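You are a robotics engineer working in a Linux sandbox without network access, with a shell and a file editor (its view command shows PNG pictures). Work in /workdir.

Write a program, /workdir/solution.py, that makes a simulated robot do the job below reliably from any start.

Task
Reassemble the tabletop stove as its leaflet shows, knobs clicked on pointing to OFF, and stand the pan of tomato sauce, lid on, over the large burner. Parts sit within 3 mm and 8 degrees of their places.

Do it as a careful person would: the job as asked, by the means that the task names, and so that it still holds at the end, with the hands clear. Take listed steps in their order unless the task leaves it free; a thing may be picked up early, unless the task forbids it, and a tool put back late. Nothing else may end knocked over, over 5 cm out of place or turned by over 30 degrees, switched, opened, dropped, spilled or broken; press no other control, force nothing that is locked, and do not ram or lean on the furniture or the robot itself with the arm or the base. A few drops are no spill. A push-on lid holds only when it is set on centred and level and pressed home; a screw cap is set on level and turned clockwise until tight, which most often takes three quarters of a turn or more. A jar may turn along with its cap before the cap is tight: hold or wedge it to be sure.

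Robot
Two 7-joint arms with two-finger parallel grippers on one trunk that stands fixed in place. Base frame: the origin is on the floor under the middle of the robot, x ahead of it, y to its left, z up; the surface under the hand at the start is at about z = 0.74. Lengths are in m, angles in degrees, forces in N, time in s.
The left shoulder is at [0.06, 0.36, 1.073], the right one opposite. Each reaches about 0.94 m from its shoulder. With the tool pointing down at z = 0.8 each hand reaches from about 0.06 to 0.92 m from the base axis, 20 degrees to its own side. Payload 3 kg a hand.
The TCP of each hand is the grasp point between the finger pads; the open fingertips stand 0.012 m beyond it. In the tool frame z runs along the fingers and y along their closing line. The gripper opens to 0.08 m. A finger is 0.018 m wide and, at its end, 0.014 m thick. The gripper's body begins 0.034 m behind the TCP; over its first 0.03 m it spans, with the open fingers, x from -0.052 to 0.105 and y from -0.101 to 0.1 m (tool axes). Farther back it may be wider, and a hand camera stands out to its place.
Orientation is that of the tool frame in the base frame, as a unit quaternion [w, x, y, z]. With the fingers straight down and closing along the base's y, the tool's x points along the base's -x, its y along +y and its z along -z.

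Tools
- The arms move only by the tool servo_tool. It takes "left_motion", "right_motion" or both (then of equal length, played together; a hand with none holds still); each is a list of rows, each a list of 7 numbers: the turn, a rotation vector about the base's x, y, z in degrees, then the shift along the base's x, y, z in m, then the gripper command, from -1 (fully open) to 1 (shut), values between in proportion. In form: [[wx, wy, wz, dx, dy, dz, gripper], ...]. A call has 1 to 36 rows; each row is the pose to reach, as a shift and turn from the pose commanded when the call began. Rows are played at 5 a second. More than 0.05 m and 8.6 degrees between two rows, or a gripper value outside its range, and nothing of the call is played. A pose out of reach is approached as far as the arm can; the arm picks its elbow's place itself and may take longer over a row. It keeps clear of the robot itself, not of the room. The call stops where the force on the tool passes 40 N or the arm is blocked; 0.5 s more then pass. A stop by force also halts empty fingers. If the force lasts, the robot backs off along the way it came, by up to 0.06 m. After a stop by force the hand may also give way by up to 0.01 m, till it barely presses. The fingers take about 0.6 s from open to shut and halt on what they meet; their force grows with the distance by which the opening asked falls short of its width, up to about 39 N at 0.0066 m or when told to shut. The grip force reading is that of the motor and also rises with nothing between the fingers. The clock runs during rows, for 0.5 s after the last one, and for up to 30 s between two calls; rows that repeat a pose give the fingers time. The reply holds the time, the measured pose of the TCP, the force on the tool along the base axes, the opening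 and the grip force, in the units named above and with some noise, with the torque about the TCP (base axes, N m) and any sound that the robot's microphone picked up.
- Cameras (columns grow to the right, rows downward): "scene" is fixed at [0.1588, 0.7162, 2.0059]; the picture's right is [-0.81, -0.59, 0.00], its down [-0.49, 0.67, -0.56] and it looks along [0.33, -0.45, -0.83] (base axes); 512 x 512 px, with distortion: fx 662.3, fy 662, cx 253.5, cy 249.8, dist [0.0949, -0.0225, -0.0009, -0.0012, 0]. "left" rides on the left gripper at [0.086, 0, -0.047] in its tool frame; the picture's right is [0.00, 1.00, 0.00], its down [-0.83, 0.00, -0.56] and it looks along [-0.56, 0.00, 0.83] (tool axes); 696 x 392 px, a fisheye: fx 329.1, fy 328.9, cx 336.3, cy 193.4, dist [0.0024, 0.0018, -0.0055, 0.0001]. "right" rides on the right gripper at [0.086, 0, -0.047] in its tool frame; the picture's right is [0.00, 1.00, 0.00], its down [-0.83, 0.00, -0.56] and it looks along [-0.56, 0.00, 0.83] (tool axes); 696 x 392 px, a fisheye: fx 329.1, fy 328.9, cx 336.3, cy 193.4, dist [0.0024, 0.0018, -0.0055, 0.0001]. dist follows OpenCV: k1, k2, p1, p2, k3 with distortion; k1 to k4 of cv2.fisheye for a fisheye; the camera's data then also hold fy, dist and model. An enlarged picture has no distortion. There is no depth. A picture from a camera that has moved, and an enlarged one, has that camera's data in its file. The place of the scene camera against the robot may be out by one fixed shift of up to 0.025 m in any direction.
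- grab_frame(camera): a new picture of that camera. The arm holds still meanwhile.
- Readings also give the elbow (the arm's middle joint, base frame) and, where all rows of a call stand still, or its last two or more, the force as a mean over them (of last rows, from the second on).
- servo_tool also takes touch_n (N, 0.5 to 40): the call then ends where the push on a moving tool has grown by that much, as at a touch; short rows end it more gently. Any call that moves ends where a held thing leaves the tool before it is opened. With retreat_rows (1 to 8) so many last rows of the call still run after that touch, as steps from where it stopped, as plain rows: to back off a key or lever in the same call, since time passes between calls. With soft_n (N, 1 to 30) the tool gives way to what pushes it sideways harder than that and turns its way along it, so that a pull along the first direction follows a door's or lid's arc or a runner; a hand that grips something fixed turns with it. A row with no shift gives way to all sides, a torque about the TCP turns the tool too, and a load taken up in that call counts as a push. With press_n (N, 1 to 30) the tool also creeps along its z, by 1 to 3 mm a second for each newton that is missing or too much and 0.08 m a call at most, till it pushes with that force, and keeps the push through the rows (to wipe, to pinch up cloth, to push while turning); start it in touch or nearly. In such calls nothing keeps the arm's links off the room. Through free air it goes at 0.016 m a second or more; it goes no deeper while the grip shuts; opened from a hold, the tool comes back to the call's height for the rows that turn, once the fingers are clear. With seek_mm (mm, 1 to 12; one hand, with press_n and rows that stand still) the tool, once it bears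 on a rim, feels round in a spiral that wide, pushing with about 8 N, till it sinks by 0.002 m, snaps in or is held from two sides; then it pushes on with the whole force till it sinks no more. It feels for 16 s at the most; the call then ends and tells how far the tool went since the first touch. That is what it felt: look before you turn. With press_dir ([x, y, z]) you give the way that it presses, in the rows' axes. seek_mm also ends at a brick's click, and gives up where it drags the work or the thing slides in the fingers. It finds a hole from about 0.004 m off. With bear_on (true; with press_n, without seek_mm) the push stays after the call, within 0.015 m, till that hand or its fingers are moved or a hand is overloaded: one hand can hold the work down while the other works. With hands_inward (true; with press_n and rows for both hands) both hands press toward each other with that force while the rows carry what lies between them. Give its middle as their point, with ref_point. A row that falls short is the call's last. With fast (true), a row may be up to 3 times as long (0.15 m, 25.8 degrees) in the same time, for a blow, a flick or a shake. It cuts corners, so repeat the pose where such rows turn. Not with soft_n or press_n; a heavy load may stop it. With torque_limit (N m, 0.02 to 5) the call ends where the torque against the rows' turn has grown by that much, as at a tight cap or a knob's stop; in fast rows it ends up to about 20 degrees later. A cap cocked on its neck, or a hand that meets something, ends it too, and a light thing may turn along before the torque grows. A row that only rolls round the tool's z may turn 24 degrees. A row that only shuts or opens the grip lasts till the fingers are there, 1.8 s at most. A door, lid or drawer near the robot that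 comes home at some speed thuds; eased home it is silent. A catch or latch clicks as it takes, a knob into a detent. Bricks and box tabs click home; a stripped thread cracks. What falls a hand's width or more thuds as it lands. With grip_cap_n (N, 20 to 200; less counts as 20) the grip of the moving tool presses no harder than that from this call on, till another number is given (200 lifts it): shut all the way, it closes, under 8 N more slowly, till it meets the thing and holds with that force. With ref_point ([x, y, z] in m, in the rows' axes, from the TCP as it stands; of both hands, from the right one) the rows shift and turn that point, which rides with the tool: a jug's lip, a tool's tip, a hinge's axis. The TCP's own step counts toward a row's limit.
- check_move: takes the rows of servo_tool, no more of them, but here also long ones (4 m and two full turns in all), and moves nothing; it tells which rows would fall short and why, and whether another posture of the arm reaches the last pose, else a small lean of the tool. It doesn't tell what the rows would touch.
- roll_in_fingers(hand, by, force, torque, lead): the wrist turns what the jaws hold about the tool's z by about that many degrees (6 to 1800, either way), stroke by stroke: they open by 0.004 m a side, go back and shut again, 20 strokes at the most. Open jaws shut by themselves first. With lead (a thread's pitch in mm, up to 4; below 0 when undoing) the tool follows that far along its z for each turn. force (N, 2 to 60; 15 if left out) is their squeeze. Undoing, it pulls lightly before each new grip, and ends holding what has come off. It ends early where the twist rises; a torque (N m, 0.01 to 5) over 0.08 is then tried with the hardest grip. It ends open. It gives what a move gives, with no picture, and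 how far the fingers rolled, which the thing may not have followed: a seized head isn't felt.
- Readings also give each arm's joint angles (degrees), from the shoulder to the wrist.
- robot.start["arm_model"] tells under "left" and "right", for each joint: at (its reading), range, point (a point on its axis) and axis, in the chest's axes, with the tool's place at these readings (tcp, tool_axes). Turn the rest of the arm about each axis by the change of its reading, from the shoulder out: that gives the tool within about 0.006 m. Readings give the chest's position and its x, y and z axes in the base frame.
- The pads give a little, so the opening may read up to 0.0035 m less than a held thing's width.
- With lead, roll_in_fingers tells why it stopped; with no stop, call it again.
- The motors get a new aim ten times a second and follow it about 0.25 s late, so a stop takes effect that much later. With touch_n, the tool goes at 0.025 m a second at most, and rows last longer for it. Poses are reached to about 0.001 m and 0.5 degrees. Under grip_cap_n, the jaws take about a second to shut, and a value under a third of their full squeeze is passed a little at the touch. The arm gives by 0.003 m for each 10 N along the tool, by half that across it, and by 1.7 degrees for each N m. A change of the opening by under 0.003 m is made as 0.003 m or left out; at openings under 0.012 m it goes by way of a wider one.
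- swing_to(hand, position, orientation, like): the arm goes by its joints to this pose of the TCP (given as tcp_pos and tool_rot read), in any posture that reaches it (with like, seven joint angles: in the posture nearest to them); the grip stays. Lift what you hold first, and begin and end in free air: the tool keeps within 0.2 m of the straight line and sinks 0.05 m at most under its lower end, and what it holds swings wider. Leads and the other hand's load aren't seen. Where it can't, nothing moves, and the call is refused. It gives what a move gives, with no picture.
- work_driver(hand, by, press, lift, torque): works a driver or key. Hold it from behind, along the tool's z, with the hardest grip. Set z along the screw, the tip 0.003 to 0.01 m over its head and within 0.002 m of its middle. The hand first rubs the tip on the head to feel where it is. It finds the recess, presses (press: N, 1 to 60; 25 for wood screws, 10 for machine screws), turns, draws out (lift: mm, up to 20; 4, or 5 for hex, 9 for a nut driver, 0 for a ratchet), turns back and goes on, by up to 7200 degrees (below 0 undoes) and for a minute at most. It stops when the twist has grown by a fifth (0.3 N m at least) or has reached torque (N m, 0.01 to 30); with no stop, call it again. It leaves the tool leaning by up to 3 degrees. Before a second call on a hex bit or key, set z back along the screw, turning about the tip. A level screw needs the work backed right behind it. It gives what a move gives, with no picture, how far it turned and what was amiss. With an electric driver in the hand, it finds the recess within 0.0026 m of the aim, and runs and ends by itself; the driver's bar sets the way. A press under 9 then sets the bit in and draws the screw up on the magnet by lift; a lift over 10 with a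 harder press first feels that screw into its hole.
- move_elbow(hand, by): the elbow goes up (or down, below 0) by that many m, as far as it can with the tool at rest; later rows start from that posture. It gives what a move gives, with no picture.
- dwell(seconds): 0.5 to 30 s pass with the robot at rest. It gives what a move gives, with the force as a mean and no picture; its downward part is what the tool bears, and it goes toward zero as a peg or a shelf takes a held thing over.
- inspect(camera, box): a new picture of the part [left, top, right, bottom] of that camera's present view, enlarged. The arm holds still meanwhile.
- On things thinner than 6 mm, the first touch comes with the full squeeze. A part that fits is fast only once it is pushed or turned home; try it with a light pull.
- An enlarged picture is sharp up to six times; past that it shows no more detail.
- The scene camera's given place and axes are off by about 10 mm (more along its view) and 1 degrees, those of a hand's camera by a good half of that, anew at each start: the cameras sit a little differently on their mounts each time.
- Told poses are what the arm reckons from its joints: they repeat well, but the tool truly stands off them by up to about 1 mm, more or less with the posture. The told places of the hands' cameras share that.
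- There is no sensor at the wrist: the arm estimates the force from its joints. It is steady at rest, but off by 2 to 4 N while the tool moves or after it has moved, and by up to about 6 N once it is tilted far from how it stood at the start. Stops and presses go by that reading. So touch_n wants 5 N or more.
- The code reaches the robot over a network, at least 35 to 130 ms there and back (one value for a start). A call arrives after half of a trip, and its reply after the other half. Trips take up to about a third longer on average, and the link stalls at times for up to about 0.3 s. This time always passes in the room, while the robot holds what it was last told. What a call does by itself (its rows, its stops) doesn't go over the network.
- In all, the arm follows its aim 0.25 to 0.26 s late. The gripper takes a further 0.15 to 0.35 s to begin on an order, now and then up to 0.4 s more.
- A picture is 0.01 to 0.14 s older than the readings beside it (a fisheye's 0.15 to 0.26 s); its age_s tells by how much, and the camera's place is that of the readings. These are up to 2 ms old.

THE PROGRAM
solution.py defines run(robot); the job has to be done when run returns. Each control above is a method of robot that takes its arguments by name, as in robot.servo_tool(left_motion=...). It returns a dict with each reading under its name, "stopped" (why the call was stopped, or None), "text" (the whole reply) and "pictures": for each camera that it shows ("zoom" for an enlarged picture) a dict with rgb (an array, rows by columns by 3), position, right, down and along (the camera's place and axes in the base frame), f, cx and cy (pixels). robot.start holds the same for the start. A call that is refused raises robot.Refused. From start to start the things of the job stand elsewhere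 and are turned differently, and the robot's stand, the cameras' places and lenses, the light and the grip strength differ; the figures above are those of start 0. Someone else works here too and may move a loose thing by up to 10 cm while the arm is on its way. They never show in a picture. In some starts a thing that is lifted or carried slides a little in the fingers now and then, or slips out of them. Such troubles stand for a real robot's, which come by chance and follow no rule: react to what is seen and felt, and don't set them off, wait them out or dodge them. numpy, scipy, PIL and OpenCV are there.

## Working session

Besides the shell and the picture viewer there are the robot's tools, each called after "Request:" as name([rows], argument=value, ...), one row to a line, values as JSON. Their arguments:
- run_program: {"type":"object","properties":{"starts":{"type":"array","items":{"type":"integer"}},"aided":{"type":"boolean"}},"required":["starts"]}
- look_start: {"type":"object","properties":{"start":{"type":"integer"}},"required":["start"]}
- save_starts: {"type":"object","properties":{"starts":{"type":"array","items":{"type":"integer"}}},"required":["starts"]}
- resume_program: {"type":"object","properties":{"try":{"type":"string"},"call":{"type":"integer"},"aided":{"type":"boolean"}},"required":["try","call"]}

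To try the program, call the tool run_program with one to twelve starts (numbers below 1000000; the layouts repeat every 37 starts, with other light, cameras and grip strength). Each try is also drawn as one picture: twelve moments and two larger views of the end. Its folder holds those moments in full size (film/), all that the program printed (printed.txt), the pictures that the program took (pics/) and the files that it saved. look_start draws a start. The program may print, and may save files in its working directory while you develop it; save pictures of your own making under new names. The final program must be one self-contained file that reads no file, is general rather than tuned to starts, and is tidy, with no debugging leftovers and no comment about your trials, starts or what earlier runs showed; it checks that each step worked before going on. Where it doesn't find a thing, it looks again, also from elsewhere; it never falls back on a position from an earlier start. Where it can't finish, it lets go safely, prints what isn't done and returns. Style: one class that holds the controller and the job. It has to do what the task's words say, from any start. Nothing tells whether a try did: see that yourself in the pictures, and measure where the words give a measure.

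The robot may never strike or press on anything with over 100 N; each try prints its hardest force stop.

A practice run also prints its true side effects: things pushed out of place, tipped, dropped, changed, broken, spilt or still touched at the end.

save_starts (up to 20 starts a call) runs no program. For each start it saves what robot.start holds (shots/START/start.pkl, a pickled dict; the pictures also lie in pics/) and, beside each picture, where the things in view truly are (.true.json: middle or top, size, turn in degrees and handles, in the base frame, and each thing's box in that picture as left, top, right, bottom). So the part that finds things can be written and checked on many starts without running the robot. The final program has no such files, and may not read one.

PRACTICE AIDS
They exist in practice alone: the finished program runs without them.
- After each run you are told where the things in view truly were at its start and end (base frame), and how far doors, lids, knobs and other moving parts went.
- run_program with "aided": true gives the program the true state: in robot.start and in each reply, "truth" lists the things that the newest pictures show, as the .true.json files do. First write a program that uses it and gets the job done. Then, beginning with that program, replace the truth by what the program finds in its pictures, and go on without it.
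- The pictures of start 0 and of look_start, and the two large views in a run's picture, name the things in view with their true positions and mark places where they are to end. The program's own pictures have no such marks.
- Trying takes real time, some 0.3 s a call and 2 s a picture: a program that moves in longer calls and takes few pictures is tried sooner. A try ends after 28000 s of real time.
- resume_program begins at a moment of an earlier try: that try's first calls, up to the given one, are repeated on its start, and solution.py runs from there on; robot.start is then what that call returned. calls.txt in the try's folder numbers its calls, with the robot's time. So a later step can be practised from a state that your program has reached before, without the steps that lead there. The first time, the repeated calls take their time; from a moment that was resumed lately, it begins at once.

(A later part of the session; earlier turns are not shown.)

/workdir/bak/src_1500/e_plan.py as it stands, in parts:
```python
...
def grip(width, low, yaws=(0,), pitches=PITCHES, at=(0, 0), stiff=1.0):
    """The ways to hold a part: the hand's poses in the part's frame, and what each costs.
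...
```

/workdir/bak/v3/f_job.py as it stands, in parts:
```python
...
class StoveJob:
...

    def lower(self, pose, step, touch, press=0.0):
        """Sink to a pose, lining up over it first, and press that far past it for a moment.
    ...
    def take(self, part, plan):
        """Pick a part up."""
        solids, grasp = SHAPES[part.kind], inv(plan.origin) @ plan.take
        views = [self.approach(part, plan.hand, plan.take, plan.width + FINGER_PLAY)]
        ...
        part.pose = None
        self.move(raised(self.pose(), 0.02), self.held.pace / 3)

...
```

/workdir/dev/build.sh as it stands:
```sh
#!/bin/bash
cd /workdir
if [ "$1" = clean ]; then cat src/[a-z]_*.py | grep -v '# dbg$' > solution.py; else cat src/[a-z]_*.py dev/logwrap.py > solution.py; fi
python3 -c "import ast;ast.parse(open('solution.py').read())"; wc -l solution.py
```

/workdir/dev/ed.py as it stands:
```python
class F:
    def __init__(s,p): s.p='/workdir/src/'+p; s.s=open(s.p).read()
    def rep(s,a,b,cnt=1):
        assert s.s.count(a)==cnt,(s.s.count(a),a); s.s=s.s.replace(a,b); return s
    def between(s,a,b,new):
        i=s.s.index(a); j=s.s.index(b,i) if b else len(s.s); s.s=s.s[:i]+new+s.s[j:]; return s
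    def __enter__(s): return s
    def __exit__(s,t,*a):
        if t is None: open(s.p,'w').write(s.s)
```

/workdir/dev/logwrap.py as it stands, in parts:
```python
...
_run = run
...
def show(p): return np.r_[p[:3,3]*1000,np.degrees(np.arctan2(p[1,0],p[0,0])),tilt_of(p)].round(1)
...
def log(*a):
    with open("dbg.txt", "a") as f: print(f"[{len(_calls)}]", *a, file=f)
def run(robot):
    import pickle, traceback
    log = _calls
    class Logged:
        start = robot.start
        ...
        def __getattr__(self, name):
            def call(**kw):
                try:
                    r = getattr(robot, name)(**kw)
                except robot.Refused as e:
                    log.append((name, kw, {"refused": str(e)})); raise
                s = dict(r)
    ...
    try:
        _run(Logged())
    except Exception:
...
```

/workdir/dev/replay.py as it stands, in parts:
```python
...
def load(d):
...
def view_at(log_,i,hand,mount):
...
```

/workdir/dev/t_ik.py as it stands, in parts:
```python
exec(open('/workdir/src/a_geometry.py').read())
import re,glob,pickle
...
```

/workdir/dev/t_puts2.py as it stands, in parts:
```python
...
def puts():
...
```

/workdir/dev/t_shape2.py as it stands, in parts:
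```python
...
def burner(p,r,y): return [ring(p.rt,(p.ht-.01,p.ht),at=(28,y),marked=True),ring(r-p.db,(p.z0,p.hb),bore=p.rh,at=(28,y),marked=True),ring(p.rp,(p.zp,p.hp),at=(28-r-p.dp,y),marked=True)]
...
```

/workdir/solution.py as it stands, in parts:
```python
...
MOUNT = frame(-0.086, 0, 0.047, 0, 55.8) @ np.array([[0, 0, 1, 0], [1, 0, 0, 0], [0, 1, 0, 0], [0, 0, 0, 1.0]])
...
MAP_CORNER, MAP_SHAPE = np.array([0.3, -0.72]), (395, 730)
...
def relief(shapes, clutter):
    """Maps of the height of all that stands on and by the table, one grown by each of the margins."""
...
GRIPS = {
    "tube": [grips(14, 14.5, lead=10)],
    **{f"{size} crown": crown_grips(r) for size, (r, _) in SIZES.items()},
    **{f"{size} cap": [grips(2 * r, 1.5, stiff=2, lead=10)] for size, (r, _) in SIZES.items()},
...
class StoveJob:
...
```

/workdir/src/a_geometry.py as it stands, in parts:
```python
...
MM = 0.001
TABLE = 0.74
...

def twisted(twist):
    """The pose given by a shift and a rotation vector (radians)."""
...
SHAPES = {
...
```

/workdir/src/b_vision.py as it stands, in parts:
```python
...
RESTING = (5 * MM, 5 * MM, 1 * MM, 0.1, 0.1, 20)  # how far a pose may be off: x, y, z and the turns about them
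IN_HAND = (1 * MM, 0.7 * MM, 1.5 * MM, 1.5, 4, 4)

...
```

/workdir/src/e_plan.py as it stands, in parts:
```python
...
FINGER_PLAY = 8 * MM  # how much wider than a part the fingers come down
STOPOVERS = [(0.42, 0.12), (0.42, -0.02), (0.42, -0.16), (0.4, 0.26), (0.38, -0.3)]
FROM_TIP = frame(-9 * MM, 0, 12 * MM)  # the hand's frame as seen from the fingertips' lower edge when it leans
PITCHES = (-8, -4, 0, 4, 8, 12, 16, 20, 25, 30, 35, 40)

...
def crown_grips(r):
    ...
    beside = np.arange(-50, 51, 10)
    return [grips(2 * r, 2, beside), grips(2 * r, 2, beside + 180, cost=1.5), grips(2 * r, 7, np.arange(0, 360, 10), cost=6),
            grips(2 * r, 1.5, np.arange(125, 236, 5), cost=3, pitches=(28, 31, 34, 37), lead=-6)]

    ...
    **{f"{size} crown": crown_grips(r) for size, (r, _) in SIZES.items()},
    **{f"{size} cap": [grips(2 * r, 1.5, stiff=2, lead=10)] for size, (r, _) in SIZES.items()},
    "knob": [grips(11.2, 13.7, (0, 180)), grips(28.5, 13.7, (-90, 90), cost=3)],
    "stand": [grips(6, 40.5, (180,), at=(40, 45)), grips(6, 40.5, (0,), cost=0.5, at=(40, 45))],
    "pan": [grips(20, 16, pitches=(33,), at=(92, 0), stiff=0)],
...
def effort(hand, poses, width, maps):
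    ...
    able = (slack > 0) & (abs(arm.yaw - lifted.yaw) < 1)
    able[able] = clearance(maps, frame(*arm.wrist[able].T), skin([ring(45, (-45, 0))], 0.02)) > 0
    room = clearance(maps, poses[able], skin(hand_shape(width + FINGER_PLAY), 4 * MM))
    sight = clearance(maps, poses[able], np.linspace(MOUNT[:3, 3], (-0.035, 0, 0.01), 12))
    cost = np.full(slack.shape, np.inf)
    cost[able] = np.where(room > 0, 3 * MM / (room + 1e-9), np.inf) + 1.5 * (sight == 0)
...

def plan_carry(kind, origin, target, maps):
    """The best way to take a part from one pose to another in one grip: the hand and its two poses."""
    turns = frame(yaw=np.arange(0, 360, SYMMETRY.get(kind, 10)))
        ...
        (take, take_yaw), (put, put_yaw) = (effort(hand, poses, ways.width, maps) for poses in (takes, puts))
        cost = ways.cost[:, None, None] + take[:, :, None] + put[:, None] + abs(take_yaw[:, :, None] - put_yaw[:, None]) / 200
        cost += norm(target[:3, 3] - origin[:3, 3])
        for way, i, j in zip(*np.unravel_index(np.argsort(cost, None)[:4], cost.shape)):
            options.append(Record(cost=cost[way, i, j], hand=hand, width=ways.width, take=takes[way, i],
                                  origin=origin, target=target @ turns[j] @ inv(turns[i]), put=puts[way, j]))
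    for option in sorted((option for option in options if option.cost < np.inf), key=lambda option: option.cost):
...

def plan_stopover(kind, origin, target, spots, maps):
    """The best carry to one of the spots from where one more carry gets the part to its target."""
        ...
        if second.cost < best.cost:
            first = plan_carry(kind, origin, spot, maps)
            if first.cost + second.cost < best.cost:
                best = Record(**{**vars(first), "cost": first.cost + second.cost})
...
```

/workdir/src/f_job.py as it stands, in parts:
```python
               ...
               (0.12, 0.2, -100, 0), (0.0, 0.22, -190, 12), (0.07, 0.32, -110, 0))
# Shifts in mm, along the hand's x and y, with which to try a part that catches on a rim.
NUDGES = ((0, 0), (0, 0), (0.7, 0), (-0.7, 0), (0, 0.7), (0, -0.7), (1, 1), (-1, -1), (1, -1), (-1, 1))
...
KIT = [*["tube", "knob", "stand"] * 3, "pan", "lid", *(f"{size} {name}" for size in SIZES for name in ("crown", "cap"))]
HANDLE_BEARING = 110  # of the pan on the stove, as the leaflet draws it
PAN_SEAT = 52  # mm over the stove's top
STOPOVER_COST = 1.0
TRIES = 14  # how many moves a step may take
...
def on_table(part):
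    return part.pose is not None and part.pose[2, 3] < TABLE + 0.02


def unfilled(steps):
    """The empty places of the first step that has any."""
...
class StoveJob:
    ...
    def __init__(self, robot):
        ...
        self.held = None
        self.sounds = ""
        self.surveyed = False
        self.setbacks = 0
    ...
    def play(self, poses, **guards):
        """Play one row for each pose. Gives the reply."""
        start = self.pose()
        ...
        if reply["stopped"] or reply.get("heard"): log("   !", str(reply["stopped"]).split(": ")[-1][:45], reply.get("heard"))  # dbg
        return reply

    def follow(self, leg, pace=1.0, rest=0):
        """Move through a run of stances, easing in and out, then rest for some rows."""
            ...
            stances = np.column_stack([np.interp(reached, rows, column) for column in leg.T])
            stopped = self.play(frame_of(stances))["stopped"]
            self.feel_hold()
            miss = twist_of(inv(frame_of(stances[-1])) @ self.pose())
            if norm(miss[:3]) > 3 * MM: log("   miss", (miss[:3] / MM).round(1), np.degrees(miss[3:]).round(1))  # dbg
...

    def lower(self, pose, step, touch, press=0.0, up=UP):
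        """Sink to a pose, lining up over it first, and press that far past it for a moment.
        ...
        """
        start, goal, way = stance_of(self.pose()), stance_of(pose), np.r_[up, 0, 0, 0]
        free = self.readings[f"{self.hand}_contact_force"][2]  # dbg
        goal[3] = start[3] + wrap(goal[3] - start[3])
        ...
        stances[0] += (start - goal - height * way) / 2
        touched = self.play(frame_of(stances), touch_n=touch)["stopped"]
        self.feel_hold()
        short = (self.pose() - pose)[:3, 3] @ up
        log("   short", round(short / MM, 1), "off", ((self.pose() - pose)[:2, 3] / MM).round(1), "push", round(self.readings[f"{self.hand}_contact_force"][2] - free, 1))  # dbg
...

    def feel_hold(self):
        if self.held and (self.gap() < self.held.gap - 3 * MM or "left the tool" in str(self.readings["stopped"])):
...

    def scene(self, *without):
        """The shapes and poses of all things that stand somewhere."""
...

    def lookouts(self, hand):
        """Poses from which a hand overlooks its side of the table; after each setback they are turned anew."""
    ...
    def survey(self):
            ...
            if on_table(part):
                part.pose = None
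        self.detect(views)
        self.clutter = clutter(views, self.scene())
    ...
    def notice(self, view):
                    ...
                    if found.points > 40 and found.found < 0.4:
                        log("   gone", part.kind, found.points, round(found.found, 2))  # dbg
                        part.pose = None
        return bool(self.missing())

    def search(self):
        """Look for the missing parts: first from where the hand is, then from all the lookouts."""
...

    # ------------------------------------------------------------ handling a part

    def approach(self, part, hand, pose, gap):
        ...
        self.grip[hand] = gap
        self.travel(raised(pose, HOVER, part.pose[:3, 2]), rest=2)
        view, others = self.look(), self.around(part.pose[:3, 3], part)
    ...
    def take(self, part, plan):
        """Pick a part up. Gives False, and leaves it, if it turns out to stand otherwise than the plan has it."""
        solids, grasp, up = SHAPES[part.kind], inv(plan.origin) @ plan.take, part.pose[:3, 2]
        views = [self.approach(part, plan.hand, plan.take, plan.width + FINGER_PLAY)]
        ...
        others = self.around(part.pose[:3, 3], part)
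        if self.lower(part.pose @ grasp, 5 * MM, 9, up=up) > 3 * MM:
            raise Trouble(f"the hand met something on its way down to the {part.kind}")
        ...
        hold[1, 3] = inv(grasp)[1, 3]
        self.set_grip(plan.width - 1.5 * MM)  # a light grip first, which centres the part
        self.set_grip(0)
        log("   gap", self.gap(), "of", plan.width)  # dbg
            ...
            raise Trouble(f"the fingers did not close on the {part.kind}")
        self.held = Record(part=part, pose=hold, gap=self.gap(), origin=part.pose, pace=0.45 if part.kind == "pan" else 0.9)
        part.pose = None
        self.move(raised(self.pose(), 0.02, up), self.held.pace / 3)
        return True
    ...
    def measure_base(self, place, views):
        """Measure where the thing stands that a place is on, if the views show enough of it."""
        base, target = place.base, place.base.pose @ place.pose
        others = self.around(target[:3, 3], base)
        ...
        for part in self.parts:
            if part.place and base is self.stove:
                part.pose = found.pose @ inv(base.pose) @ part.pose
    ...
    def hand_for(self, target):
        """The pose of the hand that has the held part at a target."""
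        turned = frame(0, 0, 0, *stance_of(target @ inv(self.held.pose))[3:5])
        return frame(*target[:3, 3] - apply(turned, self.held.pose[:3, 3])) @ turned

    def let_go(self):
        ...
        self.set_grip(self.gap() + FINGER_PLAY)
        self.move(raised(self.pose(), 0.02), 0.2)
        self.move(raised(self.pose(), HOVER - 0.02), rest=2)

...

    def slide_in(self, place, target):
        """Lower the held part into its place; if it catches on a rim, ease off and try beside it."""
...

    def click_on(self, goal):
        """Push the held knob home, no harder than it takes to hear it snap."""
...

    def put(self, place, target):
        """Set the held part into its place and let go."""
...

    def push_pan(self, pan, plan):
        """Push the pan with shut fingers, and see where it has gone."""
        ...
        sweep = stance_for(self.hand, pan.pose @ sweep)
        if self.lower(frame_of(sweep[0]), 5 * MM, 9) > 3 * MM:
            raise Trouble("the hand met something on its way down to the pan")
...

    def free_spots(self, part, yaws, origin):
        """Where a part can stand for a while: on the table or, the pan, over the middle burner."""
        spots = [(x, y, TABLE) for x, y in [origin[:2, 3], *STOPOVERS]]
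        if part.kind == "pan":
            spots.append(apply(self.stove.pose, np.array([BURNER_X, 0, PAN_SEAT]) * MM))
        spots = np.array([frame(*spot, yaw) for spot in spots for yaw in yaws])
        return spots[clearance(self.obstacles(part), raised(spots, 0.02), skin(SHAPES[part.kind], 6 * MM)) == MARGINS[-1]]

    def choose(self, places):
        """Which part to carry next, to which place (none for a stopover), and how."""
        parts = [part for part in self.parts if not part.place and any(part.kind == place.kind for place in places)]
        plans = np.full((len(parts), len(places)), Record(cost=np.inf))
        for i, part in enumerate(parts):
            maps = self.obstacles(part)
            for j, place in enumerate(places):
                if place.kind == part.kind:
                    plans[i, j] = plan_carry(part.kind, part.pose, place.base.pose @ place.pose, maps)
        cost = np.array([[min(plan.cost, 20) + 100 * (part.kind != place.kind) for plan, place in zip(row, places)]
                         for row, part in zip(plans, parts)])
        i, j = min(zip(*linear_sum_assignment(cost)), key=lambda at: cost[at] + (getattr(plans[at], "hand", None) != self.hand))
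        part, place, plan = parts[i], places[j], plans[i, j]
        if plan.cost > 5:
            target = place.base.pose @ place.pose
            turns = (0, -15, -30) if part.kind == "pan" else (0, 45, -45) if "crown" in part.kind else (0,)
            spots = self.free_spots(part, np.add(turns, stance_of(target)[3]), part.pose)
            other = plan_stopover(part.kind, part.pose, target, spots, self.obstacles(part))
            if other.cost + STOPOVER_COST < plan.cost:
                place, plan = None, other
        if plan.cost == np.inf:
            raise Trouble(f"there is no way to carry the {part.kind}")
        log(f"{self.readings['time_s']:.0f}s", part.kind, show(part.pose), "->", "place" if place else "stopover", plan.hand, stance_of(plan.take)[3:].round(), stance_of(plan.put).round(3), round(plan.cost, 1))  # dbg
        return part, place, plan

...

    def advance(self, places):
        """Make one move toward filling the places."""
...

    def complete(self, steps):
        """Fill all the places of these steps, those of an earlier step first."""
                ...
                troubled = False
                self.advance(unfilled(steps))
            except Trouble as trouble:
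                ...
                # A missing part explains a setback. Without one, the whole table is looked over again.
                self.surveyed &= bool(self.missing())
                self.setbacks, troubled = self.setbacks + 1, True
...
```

```bash
cd /workdir/dev && cat > e1.py <<'E'
from ed import F
with F('a_geometry.py') as f:
    f.rep('''def twisted(twist):''','''def way_out(hand_pose):
    """The steepest direction in which open fingers can leave a part."""
    closing = hand_pose[:3, 1]
    return unit(UP - closing[2] * closing)


def twisted(twist):''')
with F('e_plan.py') as f:
    f.rep('''STOPOVERS = [(0.42, 0.12), (0.42, -0.02), (0.42, -0.16), (0.4, 0.26), (0.38, -0.3)]
''','''PAN_SEAT = 52  # mm over the stove's top
''')
    f.rep('''    return [grips(2 * r, 2, beside), grips(2 * r, 2, beside + 180, cost=1.5), grips(2 * r, 7, np.arange(0, 360, 10), cost=6),
            grips(2 * r, 1.5, np.arange(125, 236, 5), cost=3, pitches=(28, 31, 34, 37), lead=-6)]''',
'''    return [grips(2 * r, 2, beside), grips(2 * r, 2, beside + 180, cost=6), grips(2 * r, 7, np.arange(0, 360, 10), cost=12),
            grips(2 * r, 1.5, np.arange(125, 236, 5), cost=10, pitches=(28, 31, 34, 37), lead=-6)]''')
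    f.rep('''[grips(2 * r, 1.5, stiff=2, lead=10)] for size''','''[grips(2 * r, 1.5, stiff=2, lead=10), grips(2 * r, 4, cost=8)] for size''')
    f.rep('''    "knob": [grips(11.2, 13.7, (0, 180)), grips(28.5, 13.7, (-90, 90), cost=3)],
    "stand": [grips(6, 40.5, (180,), at=(40, 45)), grips(6, 40.5, (0,), cost=0.5, at=(40, 45))],''',
'''    "knob": [grips(11.2, 15.2, (0, 180)), grips(28.5, 15.2, (-90, 90), cost=3)],
    "stand": [grips(6, 40.5, (180,), at=(40, 45)), grips(6, 40.5, cost=0.5, pitches=(*PITCHES, 50, 60, 70), at=(40, 45))],''')
    f.rep('''    able[able] = clearance(maps, frame(*arm.wrist[able].T), skin([ring(45, (-45, 0))], 0.02)) > 0
''','''    able[able] = clearance(maps, frame(*arm.wrist[able].T), skin([ring(45, (-45, 0))], 0.02)) > 0
    corners = skin(hand_shape(width + FINGER_PLAY), 0.02)
    able[able] = (apply(poses[able], corners)[..., 2] > TABLE - 1.5 * MM + 6 * MM * (corners[:, 2] > 0.03)).all(1)
''')
    f.rep('''def plan_carry(kind, origin, target, maps):
    """The best way to take a part from one pose to another in one grip: the hand and its two poses."""''',
'''def plan_carry(kind, origin, target, maps, care=1.0):
    """The best way to take a part from one pose to another in one grip: the hand and its two poses.

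    The less care the target calls for, the less it matters how good the grip is.
    """''')
    f.rep("cost = ways.cost[:, None, None] + take","cost = care * ways.cost[:, None, None] + take")
    f.rep('''take=takes[way, i],
                                  origin=origin, target=target @ turns[j] @ inv(turns[i]), put=puts[way, j]))''','''take=takes[way, i], put=puts[way, j],
                                  origin=origin, target=target, turn=turns[j] @ inv(turns[i])))''')
    f.rep("first = plan_carry(kind, origin, spot, maps)\n","first = plan_carry(kind, origin, spot, maps, LITTLE_CARE)\n")
    f.rep("PITCHES = (","LITTLE_CARE = 0.25\nPITCHES = (")
    f.rep('''def plan_stopover(''','''def free_spots(kind, yaws, origin, maps, *others):
    """Poses in which a part can stand for a while: at its origin, at some spots on the table, and at the other spots given."""
    def roomy(poses):
        return poses[clearance(maps, raised(poses, 0.013), skin(SHAPES[kind], 6 * MM)) == MARGINS[-1]]

    grid = frame(*np.meshgrid(np.arange(0.4, 0.8, 0.02), np.arange(-0.5, 0.45, 0.02)), TABLE, yaws[0]).reshape(-1, 4, 4)
    spots, handy = [np.r_[origin[:2, 3], TABLE]], (0.42, origin[1, 3] / 2, TABLE)
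    for spot in sorted(roomy(grid)[:, :3, 3], key=lambda spot: norm(spot - handy)):
        if len(spots) < 6 and norm(spots - spot, axis=1).min() > 0.12:
            spots.append(spot)
    return roomy(np.array([frame(*spot, yaw) for spot in [*spots, *others] for yaw in yaws]))


def plan_stopover(''')
with F('d_find.py') as f:
    f.s+='''

def strange_edges(view, point, shapes):
    """A map of the edges in a view that the known shapes do not explain, each as a vector of twice its angle."""
    scale = MM / pixel_size(view, point)
    down, right = np.gradient(2 * scale * cv2.GaussianBlur(view.image, (0, 0), 0.6 * scale), axis=(0, 1))
    field = np.dstack([(right ** 2 - down ** 2).sum(-1), (2 * right * down).sum(-1)])
    field = (field / (norm(field, axis=-1, keepdims=True) + 0.2 ** 2)).astype(np.float32)
    for solids, pose in shapes:
        for pixel in project(view, outline(view, solids, pose)[0]).astype(int):
            cv2.circle(field, pixel.tolist(), int(1.8 * scale + 1), 0, -1)
    return field


def edge_match(views, fields, solids, poses):
    """For each pose, how well the edges of a shape line up with those in the fields."""
    points, tangents, _ = edges(solids)
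    chosen = np.linspace(0, len(points) - 1, 64).astype(int)
    starts, ends = (apply(poses, points[chosen] + way * tangents[chosen]).astype(np.float32) for way in (0, MM))
    score = np.zeros(len(poses))
    for view, field in zip(views, fields):
        pixels = project(view, starts).astype(np.float32)
        x, y = np.moveaxis(unit(project(view, ends) - pixels), -1, 0)
        seen = cv2.remap(field, pixels[..., 0], pixels[..., 1], cv2.INTER_NEAREST)
        score += (seen[..., 0] * (y * y - x * x) - seen[..., 1] * 2 * x * y).mean(1)
    return score


def locate(views, kind, point, shapes, reach=0.13):
    """Fit a part that has come to rest within reach of a point, however it lies."""
    solids, random = SHAPES[kind], np.random.default_rng(0)
    heights, points = np.maximum(footprints(shapes), TABLE), skin(solids, 0.015)
    edges_seen = [strange_edges(view, point, shapes) for view in views]

    def fields(blur):
        return [cv2.GaussianBlur(field, (0, 0), blur / pixel_size(view, point)) for view, field in zip(views, edges_seen)]

    def dropped(count, tilt):
        x, y = point[:2, None] + random.uniform(-reach, reach, (2, count))
        poses = frame(x, y, 0, random.uniform(0, 360, count), random.normal(0, tilt, count)) @ frame(yaw=random.uniform(0, 360, count))
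        placed = apply(poses, points)
        poses[:, 2, 3] = (heights_under(heights, placed) - placed[..., 2]).max(1)
        return poses[np.argsort(-edge_match(views, coarse, solids, poses))[:40]]

    coarse = fields(2.5 * MM)
    poses = np.vstack([dropped(10000, tilt) for tilt in (0, 10, 15, 20, 30, 40, 60, 90)])
    size = np.ptp(points, axis=0).max() / 2
    for step in np.array([4, 3, 2.5, 2, 1.5, 1.2, 1, 0.8]) * MM:
        shakes = random.normal(0, step, (6, len(poses), 30)) * np.r_[0, np.ones(29)]
        tries = poses[:, None] @ frame(*shakes[:3], *np.degrees(shakes[3:] / size))
        score = edge_match(views, fields(0.6 * step), solids, tries.reshape(-1, 4, 4)).reshape(-1, 30)
        poses = tries[np.arange(len(poses)), score.argmax(1)][np.argsort(-score.max(1))[:int(0.7 * len(poses))]]
    fits = []
    for pose in poses[:8]:
        others = [shape for shape in shapes if shape[0] is STOVE or norm((shape[1] - pose)[:3, 3]) < 0.15]
        pose = fit(views, [solid for solid in solids if solid.radius], pose, ANYHOW, others).pose
        pose = best_turn(views, solids, pose, np.arange(0, SYMMETRY.get(kind, 1), 5), others)
        fits.append(fit(views, solids, pose, ANYHOW, others))
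    return max(fits, key=lambda found: found.found * (found.points > 100))
'''
with F('b_vision.py') as f:
    f.rep("IN_HAND = (","SEATED = (3 * MM, 3 * MM, 1 * MM, 2, 2, 5)\nANYHOW = (5 * MM, 5 * MM, 5 * MM, 10, 10, 10)\nIN_HAND = (")
with F('f_job.py') as f:
    f.between("# Shifts in mm, along","OPEN = ",'''# Shifts in mm along the hand's x and y, and turns, with which to try a part that catches on a rim.
NUDGES = ((0, 0, 0), (0, 0, 0), (0.7, 0, 2), (-0.7, 0, -2), (0, 0.7, -2), (0, -0.7, 2), (1, 1, 0), (-1, -1, 0), (1, -1, 0), (-1, 1, 0))
''')
    f.between("KIT = ","HANDLE_BEARING",'''KIT = [*["tube"] * 3, *(f"{size} {name}" for name in ("crown", "cap") for size in SIZES), *["knob"] * 3, *["stand"] * 3, "pan", "lid"]
''')
    f.rep("PAN_SEAT = 52  # mm over the stove's top\n","PAN_SEAT = 52  # mm over the stove's top\n")
    f.rep('''    return part.pose is not None and part.pose[2, 3] < TABLE + 0.02
''','''    return part.pose is not None and part.pose[2, 3] < TABLE + 4 * MM and tilt_of(part.pose) < 4


def astray(part):
    """Tell whether a loose part lies askew or on top of something."""
    return part.pose is not None and not (part.place or on_table(part) or part.kind == "pan")
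''')
    f.rep('''        self.sounds = ""
        self.surveyed''','''        self.mishap = None  # where a part may lie that has fallen or does not sit right
        self.sounds = ""
        self.surveyed''')
    f.rep('''"""Play one row for each pose. Gives the reply."""''','''"""Play one row for each pose, and feel whether a held part is still there. Gives why the rows were stopped."""''')
    f.rep('''        return reply

    def follow''','''        if self.held and (self.gap() < self.held.gap - 3 * MM or "left the tool" in str(reply["stopped"])):
            lost, self.held = self.held, None
            before, after = start @ lost.pose, self.pose() @ lost.pose
            self.mishap = after[:3, 3] + np.clip((before - after)[:3, 3], -0.05, 0.05)
            raise Trouble(f"the {lost.part.kind} slipped out of the fingers")
        return reply["stopped"]

    def follow''')
    f.rep('''self.play(frame_of(stances))["stopped"]
            self.feel_hold()
''','''self.play(frame_of(stances))
''')
    f.rep("def lower(self, pose, step, touch, press=0.0, up=UP):","def lower(self, pose, step, touch, press=0.0):")
    f.rep("        start, goal, way = stance_of(self.pose()), stance_of(pose), np.r_[up, 0, 0, 0]\n","        up = way_out(pose)\n        start, goal, way = stance_of(self.pose()), stance_of(pose), np.r_[up, 0, 0, 0]\n")
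    f.rep('''touch_n=touch)["stopped"]
        self.feel_hold()
''','''touch_n=touch)
''')
    f.between("    def feel_hold","    def scene","")
    f.rep('''    def lookouts(self, hand):''','''    def views_round(self, point):
        """Views of a spot and what lies round it, from three sides."""
        self.grip[self.hand] = OPEN
        poses = np.array([self.facing(point, 0.27, yaw, pitch) for yaw in range(-180, 180, 15) for pitch in (-15, 0, 20, 40)])
        cost, yaws = effort(self.hand, poses, OPEN, self.obstacles())
        sights, views = (poses @ self.mount[self.hand])[:, :3, 2], []
        cost += tilt_of(poses) / 15
        if cost.min() == np.inf:
            raise Trouble(f"the {self.hand} camera cannot get near enough")
        for _ in range(3):
            best = (cost + abs(yaws - stance_for(self.hand, self.pose())[3]) / 100).argmin()
            self.travel(poses[best], rest=2)
            views.append(self.look(point + 0.16 * np.vstack([np.eye(3)[:2], -np.eye(3)[:2]])))
            cost += 30 * np.maximum(0.7 - norm(sights - sights[best], axis=1), 0)
        return views

    def lookouts(self, hand):''')
    f.between("    def search(self):","    # ------------------------------------------------------------ handling a part",'''    def lose(self, part):
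        """Forget where a part is, and count all that was fitted over it as loose again."""
        for other in self.parts[KIT.index(part.kind):]:
            if other.place and norm((other.pose - part.pose)[:2, 3]) < 0.02:
                other.place.part, other.place = None, None
        if not on_table(part):
            self.mishap = part.pose[:3, 3]
        part.pose = None

    def recover(self, views, point):
        """Look for the missing parts round a point, however they lie."""
        for part in self.missing():
            dump(self, views, part.kind, point)  # dbg
            found = locate(views, part.kind, point, self.scene())
            log("located", part.kind, show(found.pose), round(found.found, 2), found.points)  # dbg
            if found.found > 0.55:
                part.pose = found.pose
                if on_table(part):
                    part.pose = frame(*part.pose[:2, 3], TABLE, stance_of(part.pose)[3])

    def examine(self, point):
        """Look round a spot for missing parts, and for those that they have knocked out of place."""
        point = np.r_[point[:2], TABLE + 0.04]
        views = self.views_round(point)
        self.recover(views, point)
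        count = len(self.missing())
        for part in self.parts:
            if part.pose is not None and norm(part.pose[:2, 3] - point[:2]) < 0.17:
                found = fit(views, SHAPES[part.kind], part.pose, SEATED, self.around(part.pose[:3, 3], part))
                log("   still", part.kind, bool(part.place), ((found.pose - part.pose)[:3, 3] / MM).round(1), round(tilt_of(inv(part.pose) @ found.pose), 1), round(found.found, 2), found.points)  # dbg
                if found.points > 100 and (found.found < 0.4 or norm((found.pose - part.pose)[:3, 3]) > 2.5 * MM):
                    self.lose(part)
        if len(self.missing()) > count:
            self.recover(views, point)
        self.mishap = None

    def search(self):
        """Look for the missing parts: at a mishap, from where the hand is, from all the lookouts, and closely all over."""
        if self.mishap is not None:
            self.examine(self.mishap)
        here = self.pose()
        stations = [(self.hand, raised(here, max(0.93 - here[2, 3], 0)))]
        for hand in sorted(HANDS, key=lambda hand: hand != self.hand):
            stations += [(hand, pose) for pose in sorted(self.lookouts(hand), key=lambda pose: norm((pose - here)[:2, 3]))]
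        views = []
        for hand, pose in stations:
            if self.missing():
                self.use(hand)
                views.append(self.look_from(pose))
                self.detect(views)
        for spot in sorted(product((0.52, 0.76), (-0.46, -0.22, 0.02, 0.26)), key=lambda spot: norm(spot - here[:2, 3])):
            if self.missing():
                self.use("left" if spot[1] > 0 else "right")
                self.examine(spot)
        if self.missing():
            raise Trouble("cannot find the " + " and the ".join(part.kind for part in self.missing()))

''')
    f.rep('''                        log("   gone", part.kind, found.points, round(found.found, 2))  # dbg
                        part.pose = None''','''                        log("   gone", part.kind, found.points, round(found.found, 2))  # dbg
                        self.lose(part)''')
    f.rep("raised(pose, HOVER, part.pose[:3, 2])","raised(pose, HOVER, way_out(pose))")
    f.rep('''            part.pose = None
            raise Trouble(f"the {part.kind} is not where it was")''','''            self.lose(part)
            raise Trouble(f"the {part.kind} is not where it was")''')
    f.rep('''            part.pose = None
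            raise Trouble(f"the {part.kind} is not between''','''            self.lose(part)
            raise Trouble(f"the {part.kind} is not between''')
    f.rep("solids, grasp, up = SHAPES[part.kind], inv(plan.origin) @ plan.take, part.pose[:3, 2]","solids, grasp = SHAPES[part.kind], inv(plan.origin) @ plan.take")
    f.rep("5 * MM, 9, up=up)","5 * MM, 9)")
    f.rep("        self.set_grip(plan.width - 1.5 * MM)  # a light grip first, which centres the part\n","")
    f.rep('''        self.held = Record(part=part, pose=hold, gap=self.gap(), origin=part.pose, pace=0.45 if part.kind == "pan" else 0.9)''',
'''        self.held = Record(part=part, pose=hold, gap=self.gap(), origin=part.pose, pace=0.45 if part.kind == "pan" else 0.9,
                           pitches=(-12, max(45, stance_of(plan.put)[4])))''')
    f.rep("self.move(raised(self.pose(), 0.02, up), self.held.pace / 3)","self.move(raised(self.pose(), 0.02), self.held.pace / 3)")
    f.rep('''        """The pose of the hand that has the held part at a target."""
        turned = frame(0, 0, 0, *stance_of(target @ inv(self.held.pose))[3:5])
''','''        """The pose of the hand that has the held part at a target, and level as far as the hand may lean."""
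        yaw, pitch = stance_of(target @ inv(self.held.pose))[3:5]
        turned = frame(yaw=yaw, pitch=np.clip(pitch, *self.held.pitches))
''')
    f.rep('''        self.move(raised(self.pose(), 0.02), 0.2)
        self.move(raised(self.pose(), HOVER - 0.02), rest=2)''','''        self.move(raised(self.pose(), 0.02, way_out(self.pose())), 0.2)
        self.move(raised(self.pose(), HOVER - 0.02), rest=2)''')
    f.between("    def slide_in(self","    def click_on",'''    def slide_in(self, place):
        """Lower the held part into its place; if it catches on a rim, ease off and try beside it."""
        height = place.depth + 4 * MM
        for *shift, turn in NUDGES:
            goal = self.hand_for(target_of(place) @ frame(yaw=turn))
            goal[:2, 3] += unit(goal[:2, :2].T).T @ shift * MM
            if tilt_of(goal @ self.held.pose) > 5:
                raise Trouble(f"the {place.kind} has swivelled between the fingers")
            self.move(raised(goal, height), 0.2)
            short = self.lower(goal, 1.5 * MM, 12, 1 * MM)
            if short < (3 if place.kind == "knob" else 1.4) * MM:
                return goal
            height = short + 2 * MM
            self.move(raised(self.pose(), 2 * MM), 0.2)
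            self.look_at_load()
        raise Trouble(f"the {place.kind} does not go into its place")

''')
    f.between("    def put(self","    def push_pan",'''    def put(self, place):
        """Set the held part into its place, let go, and count it as fitted if it is seen to sit right."""
        part, self.sounds = self.held.part, ""
        self.travel(raised(self.hand_for(target_of(place)), place.depth + 0.04), self.held.pace, rest=2)
        high = self.look_at_load(self.marks(place))
        self.measure_base(place, [high])
        self.move(raised(self.hand_for(target_of(place)), place.depth + 0.008), self.held.pace / 3, rest=2)
        low = self.look_at_load(self.marks(place))
        if place.base is self.stove:  # any other base is mostly hidden by now
            self.measure_base(place, [high, low])
        goal = self.slide_in(place)
        if part.kind == "knob":
            self.click_on(goal)
        self.let_go()
        view = self.look(np.vstack([apply(part.pose, skin(SHAPES[part.kind], 0.02)), self.marks(place)]))
        if not self.sits_right(part, place, [view]):
            self.confirm(part, place)
        part.place, place.part = place, part

    def sits_right(self, part, place, views):
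        """Measure where the views show a part, and tell whether that is in its place."""
        self.measure_base(place, views)
        target = target_of(place)
        found = fit(views, SHAPES[part.kind], target, SEATED, self.around(target[:3, 3], part))
        error = twist_of(inv(target) @ found.pose)
        log("   CHECK", part.kind, (error[:3] / MM).round(1), np.degrees(error[3:]).round(1), round(found.found, 2), found.points)  # dbg
        part.pose = found.pose
        return (found.found > 0.45 and norm(error[:3]) < 2.5 * MM and error[2] < 1.5 * MM
                and norm(error[3:5]) < np.radians(3) and abs(error[5]) < np.radians(5))

    def confirm(self, part, place):
        """Make sure, from three sides, that a part sits in its place."""
        if not self.sits_right(part, place, self.views_round(part.pose[:3, 3])):
            self.lose(part)
            raise Trouble(f"the {part.kind} does not sit right")

''')
    f.rep('''def unfilled(steps):''','''def target_of(place):
    return place.base.pose @ place.pose


def unfilled(steps):''')
    f.rep("base, target = place.base, place.base.pose @ place.pose","base, target = place.base, target_of(place)")
    f.rep('''            if part.place and base is self.stove:''','''            if part.place and base is self.stove:''')
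    f.between("    def free_spots(self","    def choose",'''    def free_spots(self, part, yaws, origin):
        """Where a part can stand for a while: on the table or, the pan, over the middle burner."""
        burners = [apply(self.stove.pose, np.array([BURNER_X, 0, PAN_SEAT]) * MM)] * (part.kind == "pan")
        return free_spots(part.kind, yaws, origin, self.obstacles(part), *burners)

    def clear_away(self, parts):
        """Carry the first of these parts that a hand can take to another spot on the table. Tells whether there was one."""
        for part in parts:
            maps, yaws = self.obstacles(part), stance_of(np.array([self.stove.pose, part.pose]))[:, 3]
            plans = [plan_carry(part.kind, part.pose, spot, maps, LITTLE_CARE) for spot in self.free_spots(part, yaws, part.pose)
                     if astray(part) or norm((spot - part.pose)[:2, 3]) > 0.05]
            plan = min(plans, key=lambda plan: plan.cost, default=Record(cost=np.inf))
            log("clear", part.kind, show(part.pose), len(plans), round(plan.cost, 1))  # dbg
            if plan.cost < np.inf:
                log(f"{self.readings['time_s']:.0f}s", part.kind, show(part.pose), "->", "away", plan.hand, stance_of(plan.take)[3:].round(), stance_of(plan.put).round(3), round(plan.cost, 1))  # dbg
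                self.carry(part, plan, None)
                return True
        return False

    def make_way(self, part):
        """Clear away a loose neighbour of a part that no hand can take."""
        distances = {norm((other.pose - part.pose)[:2, 3]): other for other in self.parts
                     if other is not part and not other.place and other.kind != "pan"}
        if not self.clear_away([distances[key] for key in sorted(distances) if key < 0.13]):
            raise Trouble(f"there is no way to carry the {part.kind}")

''')
    f.rep("plan_carry(part.kind, part.pose, place.base.pose @ place.pose, maps)","plan_carry(part.kind, part.pose, target_of(place), maps)")
    f.rep("            target = place.base.pose @ place.pose\n            turns","            target = target_of(place)\n            turns")
    f.between("        if plan.cost == np.inf:\n            raise Trouble(f\"there is no way to carry","        return part, place, plan",
'''        if plan.cost < np.inf: log(f"{self.readings['time_s']:.0f}s", part.kind, show(part.pose), "->", "place" if place else "stopover", plan.hand, stance_of(plan.take)[3:].round(), stance_of(plan.put).round(3), round(plan.cost, 1))  # dbg
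''')
    f.between("    def advance(self","    def complete",'''    def carry(self, part, plan, place):
        """Carry a part to a place, or to the plan's own target if there is none."""
        if place and part.kind == "pan":  # the pan will hide its burner
            self.use(plan.hand)
            self.travel(raised(plan.put, 0.02), rest=2)
            self.measure_base(place, [self.look(self.marks(place))])
        if not self.take(part, plan):
            return
        if not place:
            self.set_down(plan.target @ plan.turn)
            return
        place.pose = place.pose @ plan.turn
        self.put(place)
        if part.kind == "lid":
            self.confirm(place.base, place.base.place)

    def advance(self, steps):
        """Make one move toward filling the places of the steps."""
        if not self.surveyed:
            self.survey()
        self.search()
        strays = sorted(filter(astray, self.parts), key=lambda part: -apply(part.pose, skin(SHAPES[part.kind], 0.02))[:, 2].max())
        if strays:
            if not self.clear_away(strays):
                self.make_way(strays[0])
            return
        places, pan = unfilled(steps), self.parts[KIT.index("pan")]
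        if places[0].kind == "pan" and on_table(pan) and (plan := plan_push(pan.pose, self.obstacles(pan), self.obstacles())):
            self.push_pan(pan, plan)
            return
        part, place, plan = self.choose(places)
        if plan.cost < np.inf:
            self.carry(part, plan, place)
        else:
            self.make_way(part)

''')
    f.rep("self.advance(unfilled(steps))","self.advance(steps)")
    f.rep("self.surveyed &= bool(self.missing())","self.surveyed &= bool(self.missing())")
with F('e_plan.py') as f:
    f.rep("PAN_SEAT = 52  # mm over the stove's top\n","")
E
python3 e1.py && grep -n "place.base.pose @\|feel_hold\|\.target\|self.play(" ../src/*.py
```

```text
../src/f_job.py:38:    return place.base.pose @ place.pose
../src/f_job.py:125:            stopped = self.play(frame_of(stances))
../src/f_job.py:161:        touched = self.play(frame_of(stances), touch_n=touch)
../src/f_job.py:165:            self.play(np.tile(raised(self.pose(), short + press - 0.5 * MM, up), (2, 1, 1)))
../src/f_job.py:170:        self.play(np.tile(self.pose(), (3, 1, 1)))
../src/f_job.py:646:            self.set_down(plan.target @ plan.turn)
```

```bash
cd /workdir && python3 - <<'E'
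s=open('dev/logwrap.py').read()
s=s.replace('''def run(robot):''','''def dump(job, views, kind, point):
    import pickle
    things=[(t.kind,t.pose) for t in [job.stove,*job.parts] if t.pose is not None]
    V=[{k:v for k,v in vars(w).items() if k not in("image","blurred","rgb")} for w in views]
    calls=[i+1 for i,c in enumerate(_calls) if c[0]=="inspect"][-len(views):]
    pickle.dump(dict(views=V,calls=calls,kind=kind,point=point,things=things),open(f"loc_{len(_calls)}_{kind.replace(' ','')}.pkl","wb"))
DROPS = {}
def run(robot):''')
s=s.replace('''                try:
                    r = getattr(robot, name)(**kw)
''','''                try:
                    r = inject(name, kw) or getattr(robot, name)(**kw)
''')
s=s.replace('''    class Logged:''','''    import random
    rnd = random.Random(int(robot.start["left_tcp_pos"][0]*1e4)+int(robot.start["right_tcp_pos"][1]*1e4)); state = dict(held=None, drop=False, count=0)
    def inject(name, kw):
        held = job.held
        if name != "servo_tool" or not held or "touch_n" in kw: return None
        if state["held"] is not held:
            state.update(held=held, drop=rnd.random() < DROPS.get(held.part.kind.split()[-1], 0))
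        key = [k for k in kw if k.endswith("_motion")][0]; rows = kw[key]
        if not state["drop"] or np.hypot(*rows[-1][3:5]) < 0.08 or tilt_of(held.origin) > 4 or held.origin[2,3] > TABLE+0.004: return None
        state["drop"] = False
        k = rnd.randrange(1, len(rows)); opened = max(-1, 1 - 2 * (held.gap + 0.012) / OPEN)
        r = dict(robot.servo_tool(**{key: rows[:k] + [row[:6] + [opened] for row in (rows[k:] + rows[-1:] * 4)[:4]]}))
        r["stopped"] = "INJECTED: the held thing left the tool"
        return r
    class Logged:''')
s=s.replace("        _run(Logged())","        job = StoveJob(Logged()); job.run()")
open('dev/logwrap.py','w').write(s)
s=open('dev/build.sh').read()
s=s.replace("python3 -c",'''if [ "$1" = drop ]; then echo "DROPS = dict($2)" >> solution.py; fi
python3 -c''')
open('dev/build.sh','w').write(s)
E
dev/build.sh drop "crown=0.35,cap=0.3,stand=0.4,lid=0.4" && python3 -m pyflakes solution.py 2>/dev/null | head; cat > dev/t_smoke.py <<'E'
from replay import *
import replay
# smoke test of locate on an old picture pair
st,L=load('runs/015_start20')
V=[view_at(L,i,'left',MOUNT) for i in (130,)]
t0=time.time(); f=locate(V,'large crown',np.array([0.72,0.15,0.78]),[]); print(show(f.pose),f.found,time.time()-t0)
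print([ (t['centre'],t['tilt']) for t in L[129][2]['truth'] if 'large burner' in t['name']])
maps=relief([],np.zeros(MAP_SHAPE)); t0=time.time(); print(free_spots('stand',[0,10],frame(0.6,0.3,TABLE),maps)[:,:3,3],time.time()-t0)
for k in GRIPS: t0=time.time(); p=plan_carry(k,frame(0.6,0.2,TABLE),frame(0.6,0,0.8),maps); print(k,p.cost,round(time.time()-t0,2))
E
python3 dev/t_smoke.py
```

```text
1649 solution.py
[689.93 204.57 755.68  -8.63 143.08] 0.8282180479089519 5.719551086425781
[([0.679, 0.199, 0.756], 12)]
[[0.6  0.3  0.74]
 [0.6  0.3  0.74]
 [0.42 0.14 0.74]
 [0.42 0.14 0.74]
 [0.42 0.26 0.74]
 [0.42 0.26 0.74]
 [0.54 0.14 0.74]
 [0.54 0.14 0.74]
 [0.42 0.02 0.74]
 [0.42 0.02 0.74]
 [0.54 0.02 0.74]
 [0.54 0.02 0.74]] 0.25406455993652344
tube 0.5437394449930268 0.86
large crown 0.552842985792802 1.36
medium crown 0.552842985792802 1.66
small crown 0.552842985792802 1.51
large cap 0.556058883539983 1.79
medium cap 0.556058883539983 1.75
small cap 0.556058883539983 1.99
knob 0.556539444993027 0.14
stand 0.5437394449930268 0.29
pan inf 0.02
lid 0.5437394449930268 1.12
```

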